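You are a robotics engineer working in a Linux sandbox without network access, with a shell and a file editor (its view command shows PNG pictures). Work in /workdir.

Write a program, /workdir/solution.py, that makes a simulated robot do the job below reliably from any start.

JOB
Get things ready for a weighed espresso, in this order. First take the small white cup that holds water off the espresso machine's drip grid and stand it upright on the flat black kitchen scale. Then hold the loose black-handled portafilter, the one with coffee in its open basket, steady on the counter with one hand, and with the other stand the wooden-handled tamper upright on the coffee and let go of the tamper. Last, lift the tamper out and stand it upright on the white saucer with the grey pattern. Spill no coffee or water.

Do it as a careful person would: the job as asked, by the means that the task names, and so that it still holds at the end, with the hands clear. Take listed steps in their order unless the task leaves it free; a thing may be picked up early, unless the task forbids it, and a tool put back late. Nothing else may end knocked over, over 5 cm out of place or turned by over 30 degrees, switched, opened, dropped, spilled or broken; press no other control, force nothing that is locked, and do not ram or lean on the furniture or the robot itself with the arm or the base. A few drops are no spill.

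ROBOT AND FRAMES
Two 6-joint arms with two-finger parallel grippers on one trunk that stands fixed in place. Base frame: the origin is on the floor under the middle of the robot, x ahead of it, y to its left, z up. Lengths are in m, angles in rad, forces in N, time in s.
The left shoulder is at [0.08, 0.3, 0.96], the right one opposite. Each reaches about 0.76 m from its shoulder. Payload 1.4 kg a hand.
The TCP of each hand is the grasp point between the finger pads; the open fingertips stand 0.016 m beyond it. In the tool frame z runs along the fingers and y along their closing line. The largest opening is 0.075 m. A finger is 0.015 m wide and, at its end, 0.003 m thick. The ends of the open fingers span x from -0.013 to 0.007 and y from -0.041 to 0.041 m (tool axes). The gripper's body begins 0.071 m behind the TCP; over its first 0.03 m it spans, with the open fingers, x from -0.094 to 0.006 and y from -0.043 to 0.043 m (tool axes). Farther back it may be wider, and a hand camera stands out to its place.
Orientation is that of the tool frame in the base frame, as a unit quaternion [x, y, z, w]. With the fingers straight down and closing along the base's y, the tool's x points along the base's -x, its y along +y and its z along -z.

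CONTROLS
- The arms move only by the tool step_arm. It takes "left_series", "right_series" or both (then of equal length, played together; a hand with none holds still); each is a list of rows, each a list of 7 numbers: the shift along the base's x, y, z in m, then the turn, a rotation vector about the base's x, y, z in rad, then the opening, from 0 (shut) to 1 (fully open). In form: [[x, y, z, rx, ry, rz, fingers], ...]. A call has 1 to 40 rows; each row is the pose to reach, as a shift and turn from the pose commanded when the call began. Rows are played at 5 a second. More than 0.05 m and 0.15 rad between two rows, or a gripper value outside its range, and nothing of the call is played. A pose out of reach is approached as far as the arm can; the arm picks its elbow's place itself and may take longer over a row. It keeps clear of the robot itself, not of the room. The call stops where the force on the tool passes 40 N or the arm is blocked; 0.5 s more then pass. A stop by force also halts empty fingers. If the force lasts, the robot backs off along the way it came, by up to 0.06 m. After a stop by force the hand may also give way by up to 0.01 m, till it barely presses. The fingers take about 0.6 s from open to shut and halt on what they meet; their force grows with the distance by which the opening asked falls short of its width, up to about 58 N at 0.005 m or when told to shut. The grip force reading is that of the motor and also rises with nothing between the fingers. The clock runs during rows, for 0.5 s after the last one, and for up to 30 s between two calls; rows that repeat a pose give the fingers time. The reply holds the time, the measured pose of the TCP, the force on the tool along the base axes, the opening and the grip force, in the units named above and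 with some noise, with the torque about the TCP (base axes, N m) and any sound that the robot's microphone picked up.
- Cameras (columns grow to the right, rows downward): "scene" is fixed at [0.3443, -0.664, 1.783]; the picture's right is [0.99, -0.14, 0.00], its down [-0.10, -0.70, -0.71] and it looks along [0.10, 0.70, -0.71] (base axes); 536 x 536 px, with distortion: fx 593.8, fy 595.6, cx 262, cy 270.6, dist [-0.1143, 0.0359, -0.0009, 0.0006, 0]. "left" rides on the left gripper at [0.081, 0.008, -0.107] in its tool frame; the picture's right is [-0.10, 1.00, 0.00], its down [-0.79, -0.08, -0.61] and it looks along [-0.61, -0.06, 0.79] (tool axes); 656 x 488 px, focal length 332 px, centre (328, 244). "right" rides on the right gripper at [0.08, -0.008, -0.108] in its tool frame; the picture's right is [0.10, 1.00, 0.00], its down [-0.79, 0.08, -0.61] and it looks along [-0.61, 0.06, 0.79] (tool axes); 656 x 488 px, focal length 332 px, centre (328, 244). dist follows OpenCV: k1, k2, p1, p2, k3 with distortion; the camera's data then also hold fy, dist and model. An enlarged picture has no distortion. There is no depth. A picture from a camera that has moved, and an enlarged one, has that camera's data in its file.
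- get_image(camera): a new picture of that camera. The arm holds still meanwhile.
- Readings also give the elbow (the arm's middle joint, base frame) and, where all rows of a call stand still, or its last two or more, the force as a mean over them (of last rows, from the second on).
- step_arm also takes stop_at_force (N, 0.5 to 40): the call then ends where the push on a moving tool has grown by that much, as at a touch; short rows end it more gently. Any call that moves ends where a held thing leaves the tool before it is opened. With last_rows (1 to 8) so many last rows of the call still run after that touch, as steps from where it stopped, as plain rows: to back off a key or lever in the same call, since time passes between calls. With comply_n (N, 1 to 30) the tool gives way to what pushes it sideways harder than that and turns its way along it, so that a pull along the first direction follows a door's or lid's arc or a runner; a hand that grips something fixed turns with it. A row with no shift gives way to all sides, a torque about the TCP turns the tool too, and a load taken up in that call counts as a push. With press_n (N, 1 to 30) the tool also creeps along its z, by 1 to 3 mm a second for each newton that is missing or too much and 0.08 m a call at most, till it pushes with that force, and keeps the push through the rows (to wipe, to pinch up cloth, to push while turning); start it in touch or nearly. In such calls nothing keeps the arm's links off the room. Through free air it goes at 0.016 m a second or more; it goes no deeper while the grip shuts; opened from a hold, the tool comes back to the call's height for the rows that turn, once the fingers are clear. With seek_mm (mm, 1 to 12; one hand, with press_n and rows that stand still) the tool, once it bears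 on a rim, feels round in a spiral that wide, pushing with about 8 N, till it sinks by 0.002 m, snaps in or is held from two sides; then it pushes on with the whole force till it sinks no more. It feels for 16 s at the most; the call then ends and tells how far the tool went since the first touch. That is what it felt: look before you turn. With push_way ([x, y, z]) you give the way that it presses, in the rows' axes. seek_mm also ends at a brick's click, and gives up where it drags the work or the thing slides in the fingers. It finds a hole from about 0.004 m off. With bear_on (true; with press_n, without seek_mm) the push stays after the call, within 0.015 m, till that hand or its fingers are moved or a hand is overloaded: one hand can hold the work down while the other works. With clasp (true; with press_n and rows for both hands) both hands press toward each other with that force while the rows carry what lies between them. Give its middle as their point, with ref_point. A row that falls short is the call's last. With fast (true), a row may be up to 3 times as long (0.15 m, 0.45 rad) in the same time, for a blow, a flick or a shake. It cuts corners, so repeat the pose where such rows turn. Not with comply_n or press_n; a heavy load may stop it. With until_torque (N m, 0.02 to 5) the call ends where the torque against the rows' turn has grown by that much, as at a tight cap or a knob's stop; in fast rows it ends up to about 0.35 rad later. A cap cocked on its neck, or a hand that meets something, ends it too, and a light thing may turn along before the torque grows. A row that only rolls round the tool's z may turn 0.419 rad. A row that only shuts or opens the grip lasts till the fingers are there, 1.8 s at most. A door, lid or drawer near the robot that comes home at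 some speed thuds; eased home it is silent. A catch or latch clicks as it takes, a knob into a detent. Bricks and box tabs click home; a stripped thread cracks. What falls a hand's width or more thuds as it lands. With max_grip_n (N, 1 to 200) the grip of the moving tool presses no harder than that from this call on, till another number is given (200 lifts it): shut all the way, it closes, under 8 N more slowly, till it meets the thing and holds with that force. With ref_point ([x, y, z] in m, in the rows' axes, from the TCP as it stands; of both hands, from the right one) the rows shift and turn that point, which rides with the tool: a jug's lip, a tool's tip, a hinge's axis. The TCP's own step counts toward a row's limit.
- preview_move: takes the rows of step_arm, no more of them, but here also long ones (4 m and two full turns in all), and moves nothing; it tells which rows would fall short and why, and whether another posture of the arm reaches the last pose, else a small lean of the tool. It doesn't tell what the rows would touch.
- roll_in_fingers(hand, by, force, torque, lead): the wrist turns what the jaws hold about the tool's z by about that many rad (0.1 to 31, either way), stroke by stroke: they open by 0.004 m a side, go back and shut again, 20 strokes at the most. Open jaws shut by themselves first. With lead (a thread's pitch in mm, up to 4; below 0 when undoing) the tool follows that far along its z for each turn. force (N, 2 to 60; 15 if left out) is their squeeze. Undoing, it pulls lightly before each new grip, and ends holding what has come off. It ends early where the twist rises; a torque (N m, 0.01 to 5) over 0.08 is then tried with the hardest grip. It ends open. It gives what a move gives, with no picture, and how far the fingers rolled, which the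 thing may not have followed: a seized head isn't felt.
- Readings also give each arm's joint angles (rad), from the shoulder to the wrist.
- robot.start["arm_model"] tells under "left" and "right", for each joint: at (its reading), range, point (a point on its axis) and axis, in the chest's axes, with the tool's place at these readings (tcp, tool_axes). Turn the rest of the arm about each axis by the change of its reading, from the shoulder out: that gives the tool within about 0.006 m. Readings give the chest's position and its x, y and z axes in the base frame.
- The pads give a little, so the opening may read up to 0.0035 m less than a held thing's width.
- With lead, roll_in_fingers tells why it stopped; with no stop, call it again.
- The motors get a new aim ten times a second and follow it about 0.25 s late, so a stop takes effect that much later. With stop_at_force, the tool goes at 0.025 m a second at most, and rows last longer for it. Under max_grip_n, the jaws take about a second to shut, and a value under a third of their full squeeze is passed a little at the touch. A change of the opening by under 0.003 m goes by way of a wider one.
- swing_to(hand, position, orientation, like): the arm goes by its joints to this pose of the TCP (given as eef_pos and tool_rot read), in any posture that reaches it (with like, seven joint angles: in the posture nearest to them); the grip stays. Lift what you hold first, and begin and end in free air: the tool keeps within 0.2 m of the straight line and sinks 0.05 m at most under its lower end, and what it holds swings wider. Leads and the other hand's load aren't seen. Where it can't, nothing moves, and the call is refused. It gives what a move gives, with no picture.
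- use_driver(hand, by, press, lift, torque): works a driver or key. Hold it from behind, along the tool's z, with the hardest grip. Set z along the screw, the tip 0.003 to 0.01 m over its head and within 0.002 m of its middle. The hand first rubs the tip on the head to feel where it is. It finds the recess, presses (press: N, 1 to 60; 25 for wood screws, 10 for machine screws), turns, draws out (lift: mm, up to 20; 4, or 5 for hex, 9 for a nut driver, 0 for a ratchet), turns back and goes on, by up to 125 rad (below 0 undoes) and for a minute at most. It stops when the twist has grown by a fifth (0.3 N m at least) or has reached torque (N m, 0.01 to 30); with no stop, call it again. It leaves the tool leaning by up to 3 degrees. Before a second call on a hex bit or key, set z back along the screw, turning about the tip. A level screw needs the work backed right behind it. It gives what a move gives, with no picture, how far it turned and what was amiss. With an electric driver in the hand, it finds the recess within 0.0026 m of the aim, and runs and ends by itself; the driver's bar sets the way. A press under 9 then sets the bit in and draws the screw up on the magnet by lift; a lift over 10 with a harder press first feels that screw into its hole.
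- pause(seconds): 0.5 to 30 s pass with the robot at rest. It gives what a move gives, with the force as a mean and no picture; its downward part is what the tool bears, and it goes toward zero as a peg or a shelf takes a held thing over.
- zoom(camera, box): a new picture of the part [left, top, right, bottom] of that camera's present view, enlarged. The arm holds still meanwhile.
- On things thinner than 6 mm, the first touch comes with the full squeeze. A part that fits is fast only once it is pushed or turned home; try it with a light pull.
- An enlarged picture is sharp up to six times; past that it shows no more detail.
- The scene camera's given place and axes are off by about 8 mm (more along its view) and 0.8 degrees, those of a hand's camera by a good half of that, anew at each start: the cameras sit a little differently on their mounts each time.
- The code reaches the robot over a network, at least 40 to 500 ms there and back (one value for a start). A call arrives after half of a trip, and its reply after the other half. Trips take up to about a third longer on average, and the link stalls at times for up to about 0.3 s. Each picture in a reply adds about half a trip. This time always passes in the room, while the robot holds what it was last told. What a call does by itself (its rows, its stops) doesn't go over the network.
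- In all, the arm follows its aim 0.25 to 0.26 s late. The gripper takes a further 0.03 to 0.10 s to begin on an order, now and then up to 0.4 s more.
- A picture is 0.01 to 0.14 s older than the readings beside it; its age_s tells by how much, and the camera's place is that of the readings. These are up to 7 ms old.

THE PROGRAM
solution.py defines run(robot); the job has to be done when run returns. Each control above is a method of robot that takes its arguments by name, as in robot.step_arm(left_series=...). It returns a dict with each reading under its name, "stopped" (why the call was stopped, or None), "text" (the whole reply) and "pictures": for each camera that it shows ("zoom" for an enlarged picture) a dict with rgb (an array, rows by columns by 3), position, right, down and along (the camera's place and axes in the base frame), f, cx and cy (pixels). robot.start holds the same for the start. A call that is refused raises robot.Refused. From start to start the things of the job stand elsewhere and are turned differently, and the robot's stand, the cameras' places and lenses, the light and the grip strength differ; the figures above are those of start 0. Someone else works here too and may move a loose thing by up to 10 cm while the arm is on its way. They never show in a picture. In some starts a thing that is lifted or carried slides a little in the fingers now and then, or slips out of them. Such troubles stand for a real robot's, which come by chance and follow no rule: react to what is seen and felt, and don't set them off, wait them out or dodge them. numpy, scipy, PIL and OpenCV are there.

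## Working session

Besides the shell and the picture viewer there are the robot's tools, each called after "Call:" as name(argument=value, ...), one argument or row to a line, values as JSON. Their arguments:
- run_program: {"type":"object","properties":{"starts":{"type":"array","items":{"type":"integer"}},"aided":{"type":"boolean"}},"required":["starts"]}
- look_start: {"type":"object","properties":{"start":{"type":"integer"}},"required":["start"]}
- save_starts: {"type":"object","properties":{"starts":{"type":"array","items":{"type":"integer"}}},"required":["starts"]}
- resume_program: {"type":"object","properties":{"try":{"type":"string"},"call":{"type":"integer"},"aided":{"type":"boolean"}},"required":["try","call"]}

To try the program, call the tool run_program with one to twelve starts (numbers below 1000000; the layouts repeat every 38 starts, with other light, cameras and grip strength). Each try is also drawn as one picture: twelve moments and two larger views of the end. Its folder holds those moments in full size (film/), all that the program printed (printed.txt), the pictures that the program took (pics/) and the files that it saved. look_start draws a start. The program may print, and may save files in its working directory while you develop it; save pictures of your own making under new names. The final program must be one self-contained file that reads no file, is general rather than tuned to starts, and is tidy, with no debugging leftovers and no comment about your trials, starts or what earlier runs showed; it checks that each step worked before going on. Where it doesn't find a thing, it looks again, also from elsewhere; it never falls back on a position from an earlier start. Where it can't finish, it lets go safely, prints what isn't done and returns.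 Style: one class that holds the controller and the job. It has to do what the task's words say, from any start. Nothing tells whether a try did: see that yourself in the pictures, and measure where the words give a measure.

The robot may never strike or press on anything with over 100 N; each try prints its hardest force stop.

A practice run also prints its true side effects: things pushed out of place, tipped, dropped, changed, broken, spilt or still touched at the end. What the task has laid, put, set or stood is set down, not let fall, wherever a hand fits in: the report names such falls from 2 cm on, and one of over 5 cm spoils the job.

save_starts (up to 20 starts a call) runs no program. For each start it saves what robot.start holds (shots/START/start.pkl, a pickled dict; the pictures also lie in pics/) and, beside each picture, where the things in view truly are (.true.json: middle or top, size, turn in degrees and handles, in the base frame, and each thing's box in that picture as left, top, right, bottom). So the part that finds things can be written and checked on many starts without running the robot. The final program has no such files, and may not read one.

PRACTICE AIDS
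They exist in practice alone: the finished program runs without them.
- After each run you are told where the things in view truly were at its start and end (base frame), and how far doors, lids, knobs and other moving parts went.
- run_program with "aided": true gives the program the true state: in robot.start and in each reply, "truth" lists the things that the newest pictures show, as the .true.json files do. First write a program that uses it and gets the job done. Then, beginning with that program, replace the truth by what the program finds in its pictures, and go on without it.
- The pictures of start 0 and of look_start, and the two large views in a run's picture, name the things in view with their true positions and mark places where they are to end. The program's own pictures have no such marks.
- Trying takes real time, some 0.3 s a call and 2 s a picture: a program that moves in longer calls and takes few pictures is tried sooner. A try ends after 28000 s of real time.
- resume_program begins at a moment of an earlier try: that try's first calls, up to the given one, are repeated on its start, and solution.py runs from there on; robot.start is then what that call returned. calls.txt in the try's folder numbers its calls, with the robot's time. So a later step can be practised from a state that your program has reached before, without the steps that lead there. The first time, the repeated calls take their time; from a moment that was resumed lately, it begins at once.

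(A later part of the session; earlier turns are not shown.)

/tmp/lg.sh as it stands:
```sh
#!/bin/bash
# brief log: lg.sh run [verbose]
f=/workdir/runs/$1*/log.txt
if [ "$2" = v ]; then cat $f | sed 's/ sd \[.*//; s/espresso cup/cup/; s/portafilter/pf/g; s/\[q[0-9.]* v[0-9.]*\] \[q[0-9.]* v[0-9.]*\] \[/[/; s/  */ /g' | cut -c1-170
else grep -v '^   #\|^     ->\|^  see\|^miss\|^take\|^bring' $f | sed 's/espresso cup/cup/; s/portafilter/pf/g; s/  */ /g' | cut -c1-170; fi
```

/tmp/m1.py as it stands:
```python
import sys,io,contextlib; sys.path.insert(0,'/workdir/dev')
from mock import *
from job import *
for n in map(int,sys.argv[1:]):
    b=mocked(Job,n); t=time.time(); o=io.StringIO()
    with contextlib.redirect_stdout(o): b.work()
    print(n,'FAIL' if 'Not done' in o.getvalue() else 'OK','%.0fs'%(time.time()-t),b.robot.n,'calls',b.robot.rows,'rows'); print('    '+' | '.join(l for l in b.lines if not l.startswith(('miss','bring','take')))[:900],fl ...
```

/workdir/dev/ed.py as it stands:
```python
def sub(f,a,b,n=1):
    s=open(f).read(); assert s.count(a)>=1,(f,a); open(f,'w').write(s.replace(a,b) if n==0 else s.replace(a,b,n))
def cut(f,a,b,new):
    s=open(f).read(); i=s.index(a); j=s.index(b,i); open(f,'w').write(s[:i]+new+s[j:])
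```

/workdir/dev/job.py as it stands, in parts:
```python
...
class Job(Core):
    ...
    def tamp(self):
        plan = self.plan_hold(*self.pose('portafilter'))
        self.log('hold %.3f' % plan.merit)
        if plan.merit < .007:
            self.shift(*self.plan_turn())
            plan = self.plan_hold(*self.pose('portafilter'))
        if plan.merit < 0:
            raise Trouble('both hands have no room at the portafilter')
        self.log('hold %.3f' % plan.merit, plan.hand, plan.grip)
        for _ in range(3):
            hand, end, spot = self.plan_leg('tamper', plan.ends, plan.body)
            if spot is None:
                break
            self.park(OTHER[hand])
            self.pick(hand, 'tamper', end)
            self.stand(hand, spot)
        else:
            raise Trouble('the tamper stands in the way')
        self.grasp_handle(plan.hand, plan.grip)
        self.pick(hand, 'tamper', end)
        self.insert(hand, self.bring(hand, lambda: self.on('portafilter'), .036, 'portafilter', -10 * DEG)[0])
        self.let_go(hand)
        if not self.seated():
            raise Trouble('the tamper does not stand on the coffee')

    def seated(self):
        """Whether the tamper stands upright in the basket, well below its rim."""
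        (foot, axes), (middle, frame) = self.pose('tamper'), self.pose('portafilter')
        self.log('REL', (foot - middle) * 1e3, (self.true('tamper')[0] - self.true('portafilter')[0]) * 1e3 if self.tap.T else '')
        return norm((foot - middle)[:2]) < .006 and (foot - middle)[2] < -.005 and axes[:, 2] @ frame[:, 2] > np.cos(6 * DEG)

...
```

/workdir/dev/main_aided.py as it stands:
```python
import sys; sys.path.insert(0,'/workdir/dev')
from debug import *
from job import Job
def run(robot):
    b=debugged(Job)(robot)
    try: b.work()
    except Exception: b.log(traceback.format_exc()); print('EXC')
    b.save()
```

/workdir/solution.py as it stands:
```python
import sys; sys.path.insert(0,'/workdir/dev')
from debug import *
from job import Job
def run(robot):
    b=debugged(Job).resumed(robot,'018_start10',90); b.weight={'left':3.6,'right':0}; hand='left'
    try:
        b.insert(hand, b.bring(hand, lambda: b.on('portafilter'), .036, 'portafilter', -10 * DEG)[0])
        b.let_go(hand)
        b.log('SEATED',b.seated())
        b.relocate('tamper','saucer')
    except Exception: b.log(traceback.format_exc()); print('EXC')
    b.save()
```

```bash
cd /workdir; /tmp/lg.sh 024 v | grep -v '^ ->' | cut -c1-150
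```

```text
bring [ 40.5359 -10. ] 0.0243
 #91 t246.8 l n11 d [ 12.1 -63.1 63.4] p [0.5278, 0.0762, 1.0661] F [-4.9, 0.4, -7.2] w 0.0418 49.9 
 see 77 (#92) left tamper [q0.92 v0.86] d [-0.7 -0. 0.4] r [-0.2 0.4 0.8]
 see 78 (#93) left pf [q0.75 v0.38] d [7.3 6.5 3.3] r [ 0.4 -1.5 0.6]
 #94 t252.4 l n8 d [ -8. -77.7 -7.2] p [0.5215, 0.0011, 1.0563] F [-7.8, 4.8, -8.1] w 0.0418 49.9 
 see 79 (#95) left tamper [q0.92 v0.87] d [-0.3 0.1 0.4] r [-0.6 -0.2 0.3]
 #96 t255.6 l n5 d [ 4.6 -3.5 -15.1] p [0.5266, -0.0022, 1.0479] F [0.4, 0.4, -1.2] w 0.0418 49.7 
 see 80 (#97) left tamper [q0.93 v0.87] d [-0.2 0.1 -0. ] r [-0.6 0.3 2.2]
 see 81 (#97) left pf [q1.00 v0.15] d [-2.4 -2. -0.4] r [ 0.2 -0.5 -0.9]
REL [ 7.5657 -2.7284 18.0135] [ 9.0901 -1.9804 18.7232]
 #98 t259.0 l n4 d [-5.5 -0.7 1.6] p [0.5229, -0.0039, 1.0374] F [5.1, -1.6, -0.5] w 0.0418 50.2 
 see 82 (#99) left tamper [q0.95 v0.87] d [-0.1 -0.1 -0.2] r [0.2 0.4 0.2]
 see 83 (#99) left pf [q1.09 v0.19] d [-0.9 0.3 0.1] r [ 0.1 -0.9 0.3]
REL [ 4.0289 -3.8137 7.1794] [ 4.5456 -3.3522 7.5772]
 #100 t267.8 l n30 d [ 3.3 -4.9 -27.3] p [0.5254, -0.0084, 1.0252] F [-5.9, 3.7, -8.0] w 0.0418 49.9 
** in cup [0.493, 0.276, 0.95] y-48 t0 pf [0.444, -0.001, 0.938] y-98 t2 tamper [0.515, -0.011, 1.008] y-110 t1
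 #101 t270.5 l n9 d [ -7.7 6.1 -28.6] p [0.5259, -0.0094, 1.0237] F [-1.5, 1.4, 0.6] w 0.0418 50.4 
** down 0.0015 of 0.0080 cup [0.493, 0.276, 0.95] y-48 t0 pf [0.444, -0.001, 0.938] y-98 t2 tamper [0.516, -0.012, 1.008] y-110 t2
 see 84 (#102) left tamper [q0.77 v0.54] d [-0.8 0.6 -0.6] r [-0.2 0.3 -0.8]
 see 85 (#102) left pf [q0.82 v0.26] d [-1.6 1.2 0.8] r [ 0.2 -0.7 -2.5]
REL [ 2.4718 -2.4958 -8.4853] [ 2.7995 -1.8026 -7.9851]
 #103 t273.7 l n2 d [0. 0. 0.] p [0.5258, -0.0094, 1.0235] F [-0.3, 0.5, 2.9] w 0.0747 0.0 {'max_grip_n': 200} 
 #104 t276.6 l n10 d [-29.2 36.5 32.7] p [0.4998, 0.0234, 1.0438] F [4.4, -3.2, 1.6] w 0.0747 0.0 
 #105 t278.3 l n4 d [-1.8 -5.1 21. ] p [0.4968, 0.0212, 1.0586] F [0.6, 0.2, -1.7] w 0.0747 0.1 
 see 86 (#106) left tamper [q0.75 v0.72] d [1.9 0.2 2. ] r [-2.8 -2. -0.9]
 see 87 (#106) left tamper [q0.78 v0.72] d [1.9 0.2 2. ] r [-2.9 -1.8 2.9]
** stood cup [0.493, 0.276, 0.95] y-48 t0 pf [0.444, -0.001, 0.938] y-98 t2 tamper [0.516, -0.012, 1.008] y-110 t2
REL [ 3.3725 -2.3422 -7.5223] [ 3.6726 -3.2006 -7.9111]
SEATED True
plan tamper left None 0.0233 pitch 25
take tamper left (np.int64(2), np.int64(14)) 0.0280
 #107 t283.6 l n12 d [16.6 61.5 28.1] p [0.5096, 0.0826, 1.0989] F [-6.0, -0.1, -3.5] w 0.0747 0.0 
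 see 88 (#108) left tamper [q0.89 v0.47] d [ 0.7 -3.6 1.5] r [1.1 3.6 0.2]
take tamper left (np.int64(2), np.int64(14)) 0.0280
 #109 t288.3 l n12 d [ 8.3 -44.4 -54.5] p [0.5185, 0.0401, 1.0513] F [-0.2, 0.5, 1.0] w 0.0747 0.1 
 see 89 (#110) left tamper [q0.87 v0.53] d [-2.7 -0.5 -2.7] r [ 1.2 1.1 -3.8]
miss [ 4.1633 -2.3042 61.0853]
 #111 t291.7 l n6 d [ 2.3 -26.4 -17. ] p [0.5209, 0.014, 1.034] F [0.9, 1.5, 2.3] w 0.0747 0.0 
 see 90 (#112) left tamper [q0.94 v0.56] d [-0. 0.6 -0.8] r [ 2.5 0.7 -0.2]
miss [-0.0665 0.29 31.0607]
 #113 t295.1 l n6 d [ 7.5 -28.6 -7. ] p [0.5254, -0.0133, 1.0202] F [-5.4, 2.2, -2.0] w 0.0747 0.0 
 see 91 (#114) left tamper [q0.93 v0.57] d [ 0.1 -0.1 -0.3] r [ 1. 0.4 -0.5]
miss [-0.9032 1.0273 0.8316]
 #115 t298.1 l n2 d [0. 0. 0.] p [0.5281, -0.0145, 1.0219] F [4.6, -0.7, 1.5] w 0.0418 49.8 {'max_grip_n': 200} 
** taken cup [0.493, 0.276, 0.95] y-48 t0 pf [0.444, -0.001, 0.938] y-98 t2 tamper [0.516, -0.012, 1.008] y-110 t2
 #116 t301.8 l n14 d [-0.7 -3.6 58.7] p [0.527, -0.014, 1.0553] F [-7.7, 3.2, -7.1] w 0.0418 49.9 
 see 92 (#117) left tamper [q0.90 v0.84] d [-0.1 -0.1 -0.2] r [ 0.5 -0. 1.2]
** lifted cup [0.493, 0.276, 0.95] y-48 t0 pf [0.444, -0.001, 0.938] y-98 t2 tamper [0.513, -0.011, 1.039] y-110 t2
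 #118 t304.8 r n2 d [0. 0. 0.] p [0.408, 0.0048, 0.9354] F [-0.6, -0.4, 0.7] w 0.075 0.0 {'max_grip_n': 200} 
 #119 t307.7 r n10 d [-48.3 9.2 39.3] p [0.3595, 0.011, 0.9625] F [1.0, 0.6, -2.2] w 0.075 0.1 
** stood cup [0.493, 0.276, 0.95] y-48 t0 pf [0.444, -0.001, 0.938] y-98 t2 tamper [0.513, -0.011, 1.039] y-110 t2
 #120 t313.4 r n22 d [ -52.5 -308.3 162.4] p [0.3075, -0.2964, 1.1319] F [-0.9, 1.6, -3.2] w 0.075 0.1 
bring [46.4518 0. ] 0.0098
 #121 t321.6 l n28 d [ -55.1 -150.8 -54.5] p [0.4667, -0.1604, 0.995] F [2.9, -2.1, -1.6] w 0.0418 49.9 
 see 93 (#122) left tamper [q0.89 v0.84] d [ 0.5 1.1 -0.1] r [0.2 0.2 0.4]
 see 94 (#124) scene saucer [q0.98 v0.76] d [ 0.3 -1.7 -0.4] r [-0.6 -0.2 -4.4]
 #125 t330.3 l n19 d [79.3 11.8 5. ] p [0.5438, -0.1525, 0.9965] F [3.0, -2.5, -2.3] w 0.0418 49.6 
 see 95 (#126) left tamper [q0.91 v0.84] d [ 0.1 -0.1 -0.1] r [ 0. -0. 0.1]
 #127 t335.0 l n12 d [ 0.2 -1.3 -10.2] p [0.5435, -0.1534, 0.9765] F [4.8, -4.3, -2.4] w 0.0418 49.3 
 see 96 (#128) left tamper [q0.91 v0.65] d [-0.6 0.5 0. ] r [ 0.6 0.7 -0.5]
 see 97 (#128) left saucer [q1.00 v0.54] d [7.3 3.3 1.1] r [-1.4 -3.5 2.9]
 #129 t338.1 l n4 d [4.6 5.1 4. ] p [0.5482, -0.1498, 0.9711] F [6.2, -5.5, -2.2] w 0.0418 50.1 
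 #130 t339.8 l n4 d [-0.9 1.7 12.9] p [0.5487, -0.1478, 0.9775] F [0.4, -0.2, -5.0] w 0.0418 50.2 
 see 98 (#131) left tamper [q0.89 v0.65] d [-0. -0.2 0.4] r [0.2 0.1 0.6]
 see 99 (#131) left saucer [q1.00 v0.54] d [ 0.6 -0.4 -0.2] r [-0.7 -1.7 -0. ]
 #132 t344.2 l n11 d [ -7.8 7.1 -57.2] p [0.5463, -0.1448, 0.9688] F [3.9, -2.3, 1.4] w 0.0418 49.6 
** down 0.0087 of 0.0124 cup [0.493, 0.276, 0.95] y-48 t0 pf [0.444, -0.001, 0.938] y-98 t2 tamper [0.532, -0.148, 0.954] y-76 t2
 #133 t345.7 l n2 d [0. 0. 0.] p [0.5483, -0.1465, 0.9719] F [4.0, -3.0, 1.1] w 0.0747 0.1 {'max_grip_n': 200} 
 #134 t348.6 l n10 d [-36.3 34.1 23.8] p [0.513, -0.1139, 0.9932] F [5.1, -3.5, 1.3] w 0.0747 0.1 
 see 100 (#135) left tamper [q0.95 v0.51] d [-1.6 3.7 -1.5] r [-0.6 -1.6 3.9]
** stood cup [0.493, 0.276, 0.95] y-48 t0 pf [0.444, -0.001, 0.938] y-98 t2 tamper [0.53, -0.147, 0.953] y-76 t0
real 263 s, calls 135
```

View /workdir/runs/024_start10/film.png

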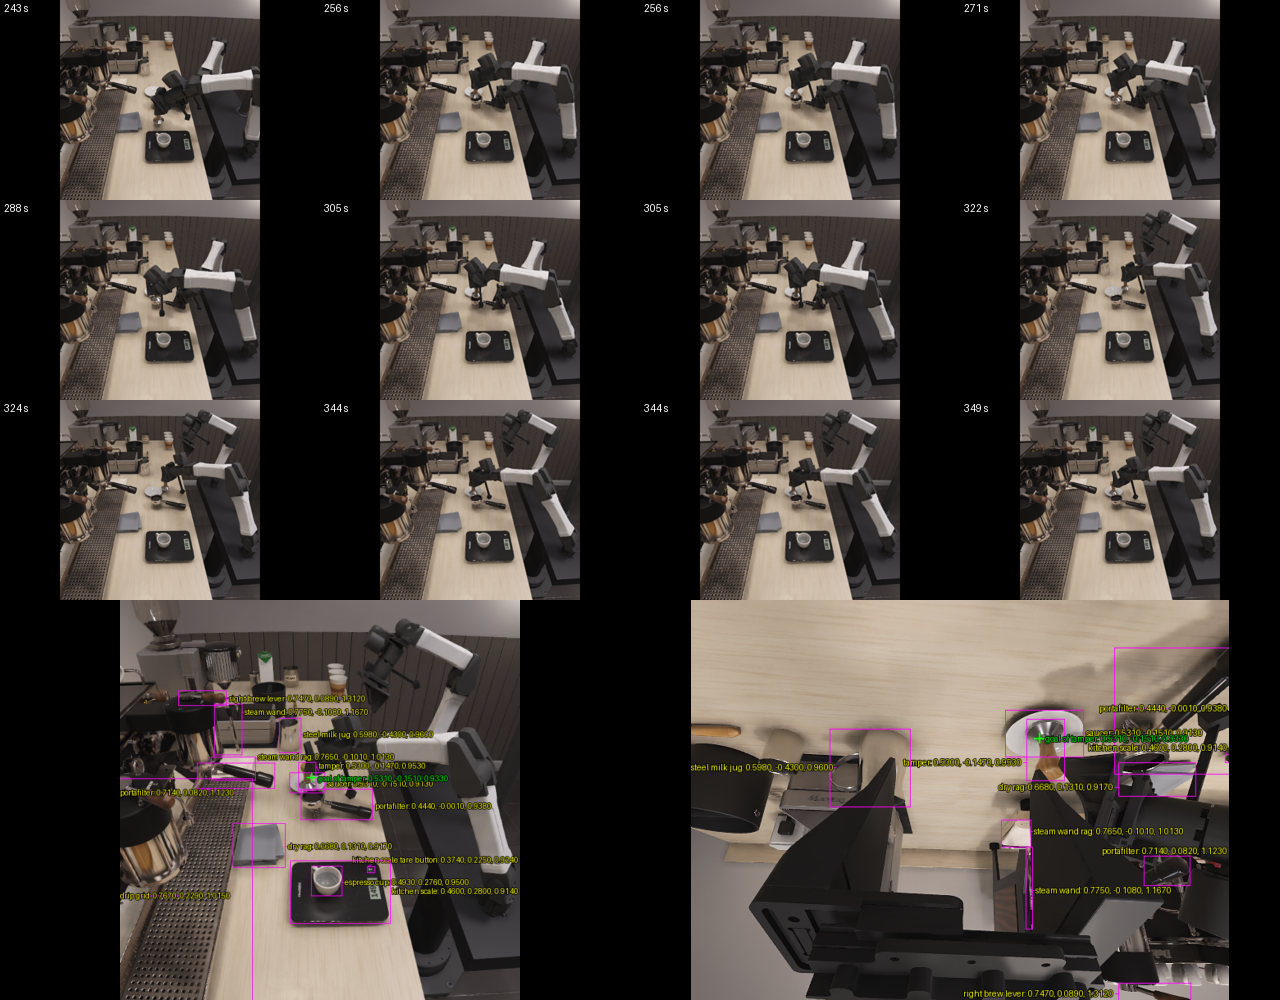

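```bash
cd /workdir/dev; python - <<'E'
from ed import *
sub('job.py',"""                self.seated()
                miss""","""                miss""")
E
cp main_aided.py ../solution.py; ls ../shots | tr '\n' ' '; rm -rf /tmp/snap; mkdir /tmp/snap; cp *.py /tmp/snap; sed 's#/workdir/dev#/tmp/snap#' /tmp/m1.py > /tmp/m1s.py; (OMP_NUM_THREADS=1 OPENBLAS_NUM_THREADS=1 nohup python /tmp/m1s.py $(seq 0 37) > /tmp/mock_all.txt 2>&1 &) ; sleep 120; cat /tmp/mock_all.txt
```

```text
0 1 10 11 12 13 14 15 16 17 18 19 2 20 21 22 23 24 25 26 27 28 29 3 30 31 32 33 34 35 36 37 4 5 6 7 8 9 0 OK 25s 97 calls 907 rows
    plan cup left [0.726 0.27  1.005] 0.0141 pitch 7 | plan cup left None 0.0141 pitch 27 | hold -1.000 | turn right grip 90 to [0.52  0.    0.973] -65 shift 0.006 hold 0.017 1 | hold 0.017 right 188 | plan tamper left None 0.0174 pitch 42 | plan tamper left None 0.0236 pitch 35 | back 0 (np.float64(0.0007957228399608155), 'right', np.int64(90))
1 OK 33s 72 calls 672 rows
    plan cup right [0.393 0.15  0.905] 0.0075 pitch 0 | plan cup right None 0.0189 pitch 40 | hold 0.008 | hold 0.008 left 109 | plan tamper right None 0.0078 pitch 52 | plan tamper right None 0.0246 pitch 55
2 OK 22s 72 calls 647 rows
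    plan cup left [0.393 0.55  0.905] 0.0176 pitch 5 | plan cup left None 0.0191 pitch 37 | hold 0.020 | hold 0.020 right 63 | plan tamper left None 0.0201 pitch 50 | plan tamper left None 0.0239 pitch 42
3 OK 24s 69 calls 620 rows
    plan cup left [0.393 0.55  0.905] 0.0176 pitch 5 | plan cup left None 0.0191 pitch 37 | hold 0.025 | hold 0.025 right 285 | plan tamper left None 0.0247 pitch 52 | plan tamper left None 0.0244 pitch 42
```

Call:
run_program(
  starts=[38,40],
  aided=true,
)

```text
start 38: the program ran to its end; ended at 589 s after 223 calls; force stops 1, the hardest at 40 N; side effects: none; picture: runs/025_start38/film.png
truly, at the start (base frame, m): espresso cup middle [0.772, 0.237, 1.032], turned -98.0 degrees; kitchen scale pan top [0.478, 0.28, 0.923], turned -90.0 degrees; portafilter middle [0.581, 0.0, 0.938], turned 92.0 degrees; tamper middle [0.452, 0.105, 0.948], turned 127.0 degrees; left portafilter top [0.51, -0.002, 0.955], turned 92.0 degrees; saucer middle [0.446, -0.167, 0.913], turned 158.0 degrees; kitchen scale tare button middle [0.374, 0.225, 0.924], slid to -0.0 (shut 0.0, open 0.002); kitchen scale middle [0.46, 0.28, 0.914], turned -90.0 degrees; steel milk jug middle [0.598, -0.43, 0.96], turned -95.0 degrees; dosing cup middle [0.6, -0.58, 0.935], turned -90.0 degrees; dry rag middle [0.668, 0.131, 0.917], its own corners [[0.611, 0.19, 0.908], [0.607, 0.18, 0.914], [0.591, 0.169, 0.915], [0.612, 0.189, 0.924]], 29% lying open
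truly, at the end (base frame, m): espresso cup middle [0.474, 0.273, 0.95], turned -108.0 degrees; portafilter middle [0.569, 0.001, 0.938], turned 82.0 degrees; tamper middle [0.445, -0.164, 0.953], turned 116.0 degrees; left portafilter top [0.499, 0.011, 0.955], turned 82.0 degrees; saucer middle [0.446, -0.167, 0.913], turned 158.0 degrees; kitchen scale tare button middle [0.374, 0.225, 0.924], slid to -0.0 (shut 0.0, open 0.002); kitchen scale middle [0.46, 0.28, 0.914], turned -90.0 degrees; steel milk jug middle [0.598, -0.43, 0.96], turned -95.0 degrees
truly, parts that move: kitchen scale tare button slides from 0 (shut) to 2 (open) mm: -0 at the start, -0 to -0 on the way, -0 at the end; hot water spout turns from -24 (shut) to 24 (open) degrees: 0 at the start, 0 to 0 on the way, 0 at the end; left brew lever turns from -28 (shut) to 28 (open) degrees: -28 at the start, -28 to -28 on the way, -28 at the end; right brew lever turns from -28 (shut) to 28 (open) degrees: -28 at the start, -28 to -28 on the way, -28 at the end; left temperature up key slides from 0 (shut) to 1 (open) mm: -0 at the start, -0 to -0 on the way, -0 at the end; left group heater switch turns from 20 (shut) to -20 (open) degrees: -20 at the start, -20 to -20 on the way, -20 at the end; left temperature down key slides from 0 (shut) to 1 (open) mm: -0 at the start, -0 to -0 on the way, -0 at the end; pressure needle turns from -135 (shut) to 135 (open) degrees: -17 at the start, -17 to -17 on the way, -17 at the end
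Trouble with standing the cup on the scale: the left arm was stopped in row 10 (left hand): the force on the tool passed its limit at 40 N (the readings are from after the stop); the commanded pose is now the measured one.

start 40: the program ran to its end; ended at 378 s after 155 calls; force stops 0; side effects: none; picture: runs/025_start40/film.png
truly, at the start (base frame, m): espresso cup middle [0.772, 0.337, 1.032], turned -98.0 degrees; kitchen scale pan top [0.478, 0.38, 0.923], turned -90.0 degrees; portafilter middle [0.514, 0.067, 0.938], turned 3.0 degrees; tamper middle [0.398, 0.234, 0.948], turned -61.0 degrees; left portafilter top [0.511, 0.138, 0.955], turned 3.0 degrees; saucer middle [0.448, -0.158, 0.913], turned 23.0 degrees; kitchen scale tare button middle [0.374, 0.325, 0.924], slid to -0.0 (shut 0.0, open 0.002); kitchen scale middle [0.46, 0.38, 0.914], turned -90.0 degrees; dosing cup middle [0.6, -0.48, 0.935], turned -90.0 degrees; dry rag middle [0.668, 0.231, 0.917], its own corners [[0.611, 0.29, 0.908], [0.607, 0.28, 0.914], [0.591, 0.269, 0.915], [0.612, 0.289, 0.924]], 29% lying open; steel milk jug middle [0.598, -0.33, 0.96], turned -95.0 degrees; paper cup middle [0.37, -0.82, 0.961], turned -90.0 degrees; grinder brush middle [0.585, -0.64, 0.914], turned -87.0 degrees; portafilter middle [0.714, 0.182, 1.123], turned -100.0 degrees
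truly, at the end (base frame, m): espresso cup middle [0.494, 0.376, 0.95], turned -25.0 degrees; kitchen scale pan top [0.478, 0.38, 0.923], turned -90.0 degrees; portafilter middle [0.514, 0.067, 0.938], turned 3.0 degrees; tamper middle [0.444, -0.159, 0.953], turned -89.0 degrees; left portafilter top [0.511, 0.137, 0.955], turned 3.0 degrees; saucer middle [0.448, -0.158, 0.913], turned 23.0 degrees; kitchen scale tare button middle [0.374, 0.325, 0.924], slid to -0.0 (shut 0.0, open 0.002); kitchen scale middle [0.46, 0.38, 0.914], turned -90.0 degrees; steel milk jug middle [0.598, -0.33, 0.96], turned -95.0 degrees; dosing cup middle [0.6, -0.48, 0.935], turned -90.0 degrees; dry rag middle [0.668, 0.231, 0.917], its own corners [[0.611, 0.29, 0.908], [0.607, 0.28, 0.914], [0.591, 0.269, 0.915], [0.612, 0.289, 0.924]], 29% lying open; portafilter middle [0.714, 0.182, 1.123], turned -100.0 degrees
truly, parts that move: kitchen scale tare button slides from 0 (shut) to 2 (open) mm: -0 at the start, -0 to -0 on the way, -0 at the end; hot water spout turns from -24 (shut) to 24 (open) degrees: 0 at the start, 0 to 0 on the way, 0 at the end; right brew lever turns from -28 (shut) to 28 (open) degrees: -28 at the start, -28 to -28 on the way, -28 at the end; left brew lever turns from -28 (shut) to 28 (open) degrees: -28 at the start, -28 to -28 on the way, -28 at the end; right group heater switch turns from 20 (shut) to -20 (open) degrees: -20 at the start, -20 to -20 on the way, -20 at the end; left temperature up key slides from 0 (shut) to 1 (open) mm: -0 at the start, -0 to -0 on the way, -0 at the end; left group heater switch turns from 20 (shut) to -20 (open) degrees: -20 at the start, -20 to -20 on the way, -20 at the end; left temperature down key slides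 from 0 (shut) to 1 (open) mm: -0 at the start, -0 to -0 on the way, -0 at the end
Trouble with standing the tamper on the coffee: the right hand has no room to take the portafilter.
Trouble with standing the tamper on the coffee: the tamper is not where it was.
```

```bash
cd /workdir; cat /tmp/mock_all.txt | grep -A1 -v '^ ' | grep -v '^ ' | tr '\n' ';'; echo; /tmp/lg.sh 025_start38; tail -1 runs/025_start40/log.txt
```

```text
0 OK 25s 97 calls 907 rows;1 OK 33s 72 calls 672 rows;2 OK 22s 72 calls 647 rows;3 OK 24s 69 calls 620 rows;4 OK 30s 69 calls 623 rows;5 OK 55s 98 calls 887 rows;6 OK 56s 111 calls 981 rows;7 OK 23s 69 calls 621 rows;8 OK 54s 111 calls 946 rows;9 OK 23s 70 calls 629 rows;10 OK 19s 68 calls 616 rows;11 FAIL 86s 124 calls 1046 rows;12 OK 42s 112 calls 1060 rows;13 OK 26s 69 calls 617 rows;14 OK 51s 111 calls 1102 rows;15 OK 30s 97 calls 932 rows;16 OK 20s 69 calls 614 rows;17 FAIL 52s 85 calls 733 rows;18 OK 28s 96 calls 901 rows;19 OK 30s 94 calls 839 rows;20 FAIL 52s 60 calls 545 rows;21 OK 48s 110 calls 921 rows;22 OK 39s 108 calls 930 rows;23 OK 34s 98 calls 921 rows;24 OK 21s 68 calls 610 rows;25 OK 20s 68 calls 601 rows;26 OK 20s 69 calls 621 rows;27 OK 60s 112 calls 1064 rows;28 OK 42s 84 calls 723 rows;29 FAIL 37s 86 calls 677 rows;30 OK 38s 95 calls 882 rows;31 OK 22s 69 calls 616 rows;32 OK 22s 69 calls 648 rows;33 FAIL 75s 171 calls 1716 rows;34 OK 72s 112 calls 978 rows;35 OK 28s 69 calls 620 rows;36 OK 82s 103 calls 1052 rows;37 OK 31s 68 calls 602 rows;
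plan cup left [0.7215 0.2504 1.0051] 0.0161 pitch 5
 MOVED cup [-0.0166 -0.0161 0.018 -0.0623 -0.0033 -0.0586]
** taken cup [0.78, 0.236, 1.032] y-68 t0 pf [0.581, 0.0, 0.938] y92 t2 tamper [0.452, 0.105, 0.948] y127 t0
** lifted cup [0.766, 0.238, 1.044] y-67 t1 pf [0.581, 0.0, 0.938] y92 t2 tamper [0.452, 0.105, 0.948] y127 t0
** down 0.0125 of 0.0177 cup [0.747, 0.25, 1.032] y-67 t1 pf [0.581, 0.0, 0.938] y92 t2 tamper [0.452, 0.105, 0.948] y127 t0
** stood cup [0.747, 0.25, 1.032] y-66 t0 pf [0.581, 0.0, 0.938] y92 t2 tamper [0.452, 0.105, 0.948] y127 t0
plan cup left None 0.0155 pitch 29
TROUBLE the left arm was stopped in row 10 (left hand): the force on the tool passed its limit at 40 N (the readings are from after the stop); the commanded pose is now t
plan cup left None 0.0108 pitch 25
** taken cup [0.747, 0.249, 1.032] y-66 t1 pf [0.581, 0.0, 0.938] y92 t2 tamper [0.452, 0.105, 0.948] y127 t0
** lifted cup [0.736, 0.25, 1.05] y-66 t1 pf [0.581, 0.0, 0.938] y92 t2 tamper [0.452, 0.105, 0.948] y127 t0
** down 0.0209 of 0.0154 cup [0.478, 0.266, 0.954] y-124 t2 pf [0.581, 0.0, 0.938] y92 t2 tamper [0.452, 0.105, 0.948] y127 t0
** down 0.0044 of 0.0080 cup [0.481, 0.266, 0.95] y-124 t2 pf [0.581, 0.0, 0.938] y92 t2 tamper [0.452, 0.105, 0.948] y127 t0
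** stood cup [0.481, 0.267, 0.95] y-124 t0 pf [0.581, 0.0, 0.938] y92 t2 tamper [0.452, 0.105, 0.948] y127 t0
plan cup left None -0.0016 pitch 32
 MOVED cup [ 0.0171 -0.0188 0.0141 -0.0553 -0.0161 -0.0349]
 MOVED cup [-0.0023 -0.0088 -0.0057 -0.0499 -0.0533 0.0673]
 MOVED cup [ 0.0056 0.0034 0.0061 -0.0287 -0.0536 0.0213]
** taken cup [0.482, 0.265, 0.95] y-125 t0 pf [0.581, 0.0, 0.938] y92 t2 tamper [0.452, 0.105, 0.948] y127 t0
** lifted cup [0.472, 0.256, 0.965] y-125 t0 pf [0.581, 0.0, 0.938] y92 t2 tamper [0.452, 0.105, 0.948] y127 t0
** down 0.0079 of 0.0125 cup [0.475, 0.273, 0.95] y-108 t2 pf [0.581, 0.0, 0.938] y92 t2 tamper [0.452, 0.105, 0.948] y127 t0
** stood cup [0.474, 0.273, 0.95] y-108 t0 pf [0.581, 0.0, 0.938] y92 t2 tamper [0.452, 0.105, 0.948] y127 t0
hold -1.000
turn right grip 90 to [0.52 0. 0.9697] -65 shift 0.003 hold 0.014 1
** taken cup [0.474, 0.273, 0.95] y-108 t0 pf [0.581, 0.002, 0.938] y93 t2 tamper [0.452, 0.105, 0.948] y127 t0
** lifted cup [0.474, 0.273, 0.95] y-108 t0 pf [0.584, 0.005, 0.963] y92 t4 tamper [0.452, 0.105, 0.948] y127 t0
** down 0.0020 of 0.0086 cup [0.474, 0.273, 0.95] y-108 t0 pf [0.549, -0.06, 0.938] y21 t2 tamper [0.452, 0.105, 0.948] y127 t0
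 MOVED pf [-0.0148 -0.0038 0.0058 0.0127 -0.0082 0.0333]
** stood cup [0.474, 0.273, 0.95] y-108 t0 pf [0.532, -0.059, 0.938] y23 t2 tamper [0.452, 0.105, 0.948] y127 t0
hold 0.020 right 85
plan tamper left None 0.0195 pitch 52
** taken cup [0.474, 0.273, 0.95] y-108 t0 pf [0.533, -0.059, 0.938] y24 t2 tamper [0.452, 0.105, 0.948] y127 t0
** taken cup [0.474, 0.273, 0.95] y-108 t0 pf [0.533, -0.059, 0.938] y24 t2 tamper [0.452, 0.105, 0.948] y127 t0
** lifted cup [0.474, 0.273, 0.95] y-108 t0 pf [0.533, -0.059, 0.938] y24 t2 tamper [0.452, 0.105, 0.982] y127 t0
** in cup [0.474, 0.273, 0.95] y-108 t0 pf [0.533, -0.058, 0.938] y24 t2 tamper [0.504, 0.008, 1.012] y119 t1
** down 0.0049 of 0.0080 cup [0.474, 0.273, 0.95] y-108 t0 pf [0.533, -0.058, 0.938] y24 t2 tamper [0.505, 0.007, 1.008] y119 t1
REL [ 2.1332 -1.2842 -9.0893] [ 0.516 0.0452 -7.9863]
** stood cup [0.474, 0.273, 0.95] y-108 t0 pf [0.533, -0.058, 0.938] y24 t2 tamper [0.504, 0.009, 1.008] y119 t2
REL [ 1.7413 0.1815 -8.9991] [-0.5034 1.394 -7.9671]
plan tamper left None 0.0245 pitch 45
** taken cup [0.474, 0.273, 0.95] y-108 t0 pf [0.534, -0.058, 0.938] y24 t2 tamper [0.503, 0.007, 1.008] y118 t3
** lifted cup [0.474, 0.273, 0.95] y-108 t0 pf [0.534, -0.058, 0.938] y24 t2 tamper [0.505, 0.006, 1.045] y118 t3
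** stood cup [0.474, 0.273, 0.95] y-108 t0 pf [0.534, -0.058, 0.938] y24 t2 tamper [0.505, 0.006, 1.045] y118 t3
** down 0.0071 of 0.0104 cup [0.474, 0.273, 0.95] y-108 t0 pf [0.534, -0.058, 0.938] y24 t2 tamper [0.444, -0.164, 0.953] y116 t1
** stood cup [0.474, 0.273, 0.95] y-108 t0 pf [0.534, -0.058, 0.938] y24 t2 tamper [0.445, -0.164, 0.953] y116 t0
back 3 (np.float64(0.009372101691812617), 'left', np.int64(44))
** taken cup [0.474, 0.273, 0.95] y-108 t0 pf [0.534, -0.058, 0.938] y24 t2 tamper [0.445, -0.164, 0.953] y116 t0
** lifted cup [0.474, 0.273, 0.95] y-108 t0 pf [0.53, -0.056, 0.954] y24 t19 tamper [0.445, -0.164, 0.953] y116 t0
 MOVED pf [ 0.0063 -0.0033 -0.0044 -0.0171 -0.0424 -0.1408]
** down 0.0028 of 0.0080 cup [0.474, 0.273, 0.95] y-108 t0 pf [0.569, 0.001, 0.938] y82 t2 tamper [0.445, -0.164, 0.953] y116 t0
** stood cup [0.474, 0.273, 0.95] y-108 t0 pf [0.569, 0.001, 0.938] y82 t2 tamper [0.445, -0.164, 0.953] y116 t0
real 1417 s, calls 223
real 912 s, calls 155
```

```bash
cd /workdir; /tmp/lg.sh 025_start40
```

```text
plan cup left [0.3894 0.55 0.905 ] 0.0184 pitch 7
** taken cup [0.78, 0.336, 1.032] y-64 t0 pf [0.514, 0.067, 0.938] y3 t2 tamper [0.398, 0.234, 0.948] y-61 t0
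** lifted cup [0.768, 0.336, 1.041] y-64 t0 pf [0.514, 0.067, 0.938] y3 t2 tamper [0.398, 0.234, 0.948] y-61 t0
** down 0.0068 of 0.0138 cup [0.403, 0.549, 0.932] y-61 t0 pf [0.514, 0.067, 0.938] y3 t2 tamper [0.398, 0.234, 0.948] y-61 t0
** stood cup [0.403, 0.549, 0.932] y-60 t0 pf [0.514, 0.067, 0.938] y3 t2 tamper [0.398, 0.234, 0.948] y-61 t0
plan cup left None 0.0191 pitch 37
** taken cup [0.403, 0.549, 0.932] y-60 t0 pf [0.514, 0.067, 0.938] y3 t2 tamper [0.398, 0.234, 0.948] y-61 t0
** lifted cup [0.387, 0.554, 0.949] y-60 t1 pf [0.514, 0.067, 0.938] y3 t2 tamper [0.398, 0.234, 0.948] y-61 t0
** down 0.0111 of 0.0144 cup [0.494, 0.376, 0.95] y-25 t1 pf [0.514, 0.067, 0.938] y3 t2 tamper [0.398, 0.234, 0.948] y-61 t0
** stood cup [0.494, 0.376, 0.95] y-25 t0 pf [0.514, 0.067, 0.938] y3 t2 tamper [0.398, 0.234, 0.948] y-61 t0
hold 0.024
hold 0.024 right 391
plan tamper left None 0.0237 pitch 52
TROUBLE the right hand has no room to take the pf
hold 0.023
hold 0.023 right 63
plan tamper left None 0.0233 pitch 50
** taken cup [0.494, 0.376, 0.95] y-25 t0 pf [0.514, 0.067, 0.938] y3 t2 tamper [0.398, 0.234, 0.948] y-61 t0
TROUBLE the tamper is not where it was
** stood cup [0.494, 0.376, 0.95] y-25 t0 pf [0.514, 0.067, 0.938] y2 t2 tamper [0.4, 0.16, 0.948] y-61 t0
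 MOVED tamper [ 0.0035 -0.0698 0.0037 0.0353 -0.0026 -0.0701]
hold 0.024
hold 0.024 right 63
plan tamper left None 0.0238 pitch 50
** taken cup [0.494, 0.376, 0.95] y-25 t0 pf [0.514, 0.067, 0.938] y3 t2 tamper [0.4, 0.16, 0.948] y-61 t0
** taken cup [0.494, 0.376, 0.95] y-25 t0 pf [0.514, 0.067, 0.938] y3 t2 tamper [0.4, 0.161, 0.948] y-61 t0
** lifted cup [0.494, 0.376, 0.95] y-25 t0 pf [0.514, 0.067, 0.938] y3 t2 tamper [0.399, 0.161, 0.982] y-61 t0
** in cup [0.494, 0.376, 0.95] y-25 t0 pf [0.514, 0.067, 0.938] y3 t2 tamper [0.51, 0.139, 1.008] y-104 t1
** down 0.0012 of 0.0080 cup [0.494, 0.376, 0.95] y-25 t0 pf [0.514, 0.067, 0.938] y3 t2 tamper [0.511, 0.138, 1.008] y-103 t2
REL [ 0.7833 -1.9479 -8.5152] [ 0.6405 0.1316 -7.9865]
** stood cup [0.494, 0.376, 0.95] y-25 t0 pf [0.514, 0.067, 0.938] y3 t2 tamper [0.511, 0.14, 1.008] y-104 t2
REL [ 0.7906 -0.2898 -7.7435] [ 0.3628 1.4967 -7.9722]
plan tamper left None 0.0240 pitch 45
** taken cup [0.494, 0.376, 0.95] y-25 t0 pf [0.514, 0.067, 0.938] y3 t2 tamper [0.51, 0.139, 1.008] y-104 t2
** lifted cup [0.494, 0.376, 0.95] y-25 t0 pf [0.514, 0.067, 0.938] y3 t2 tamper [0.507, 0.14, 1.047] y-104 t2
** stood cup [0.494, 0.376, 0.95] y-25 t0 pf [0.514, 0.067, 0.938] y3 t2 tamper [0.507, 0.14, 1.047] y-104 t2
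** down 0.0023 of 0.0080 cup [0.494, 0.376, 0.95] y-25 t0 pf [0.514, 0.067, 0.938] y3 t2 tamper [0.444, -0.159, 0.953] y-89 t0
** stood cup [0.494, 0.376, 0.95] y-25 t0 pf [0.514, 0.067, 0.938] y3 t2 tamper [0.444, -0.159, 0.953] y-89 t0
real 912 s, calls 155
```

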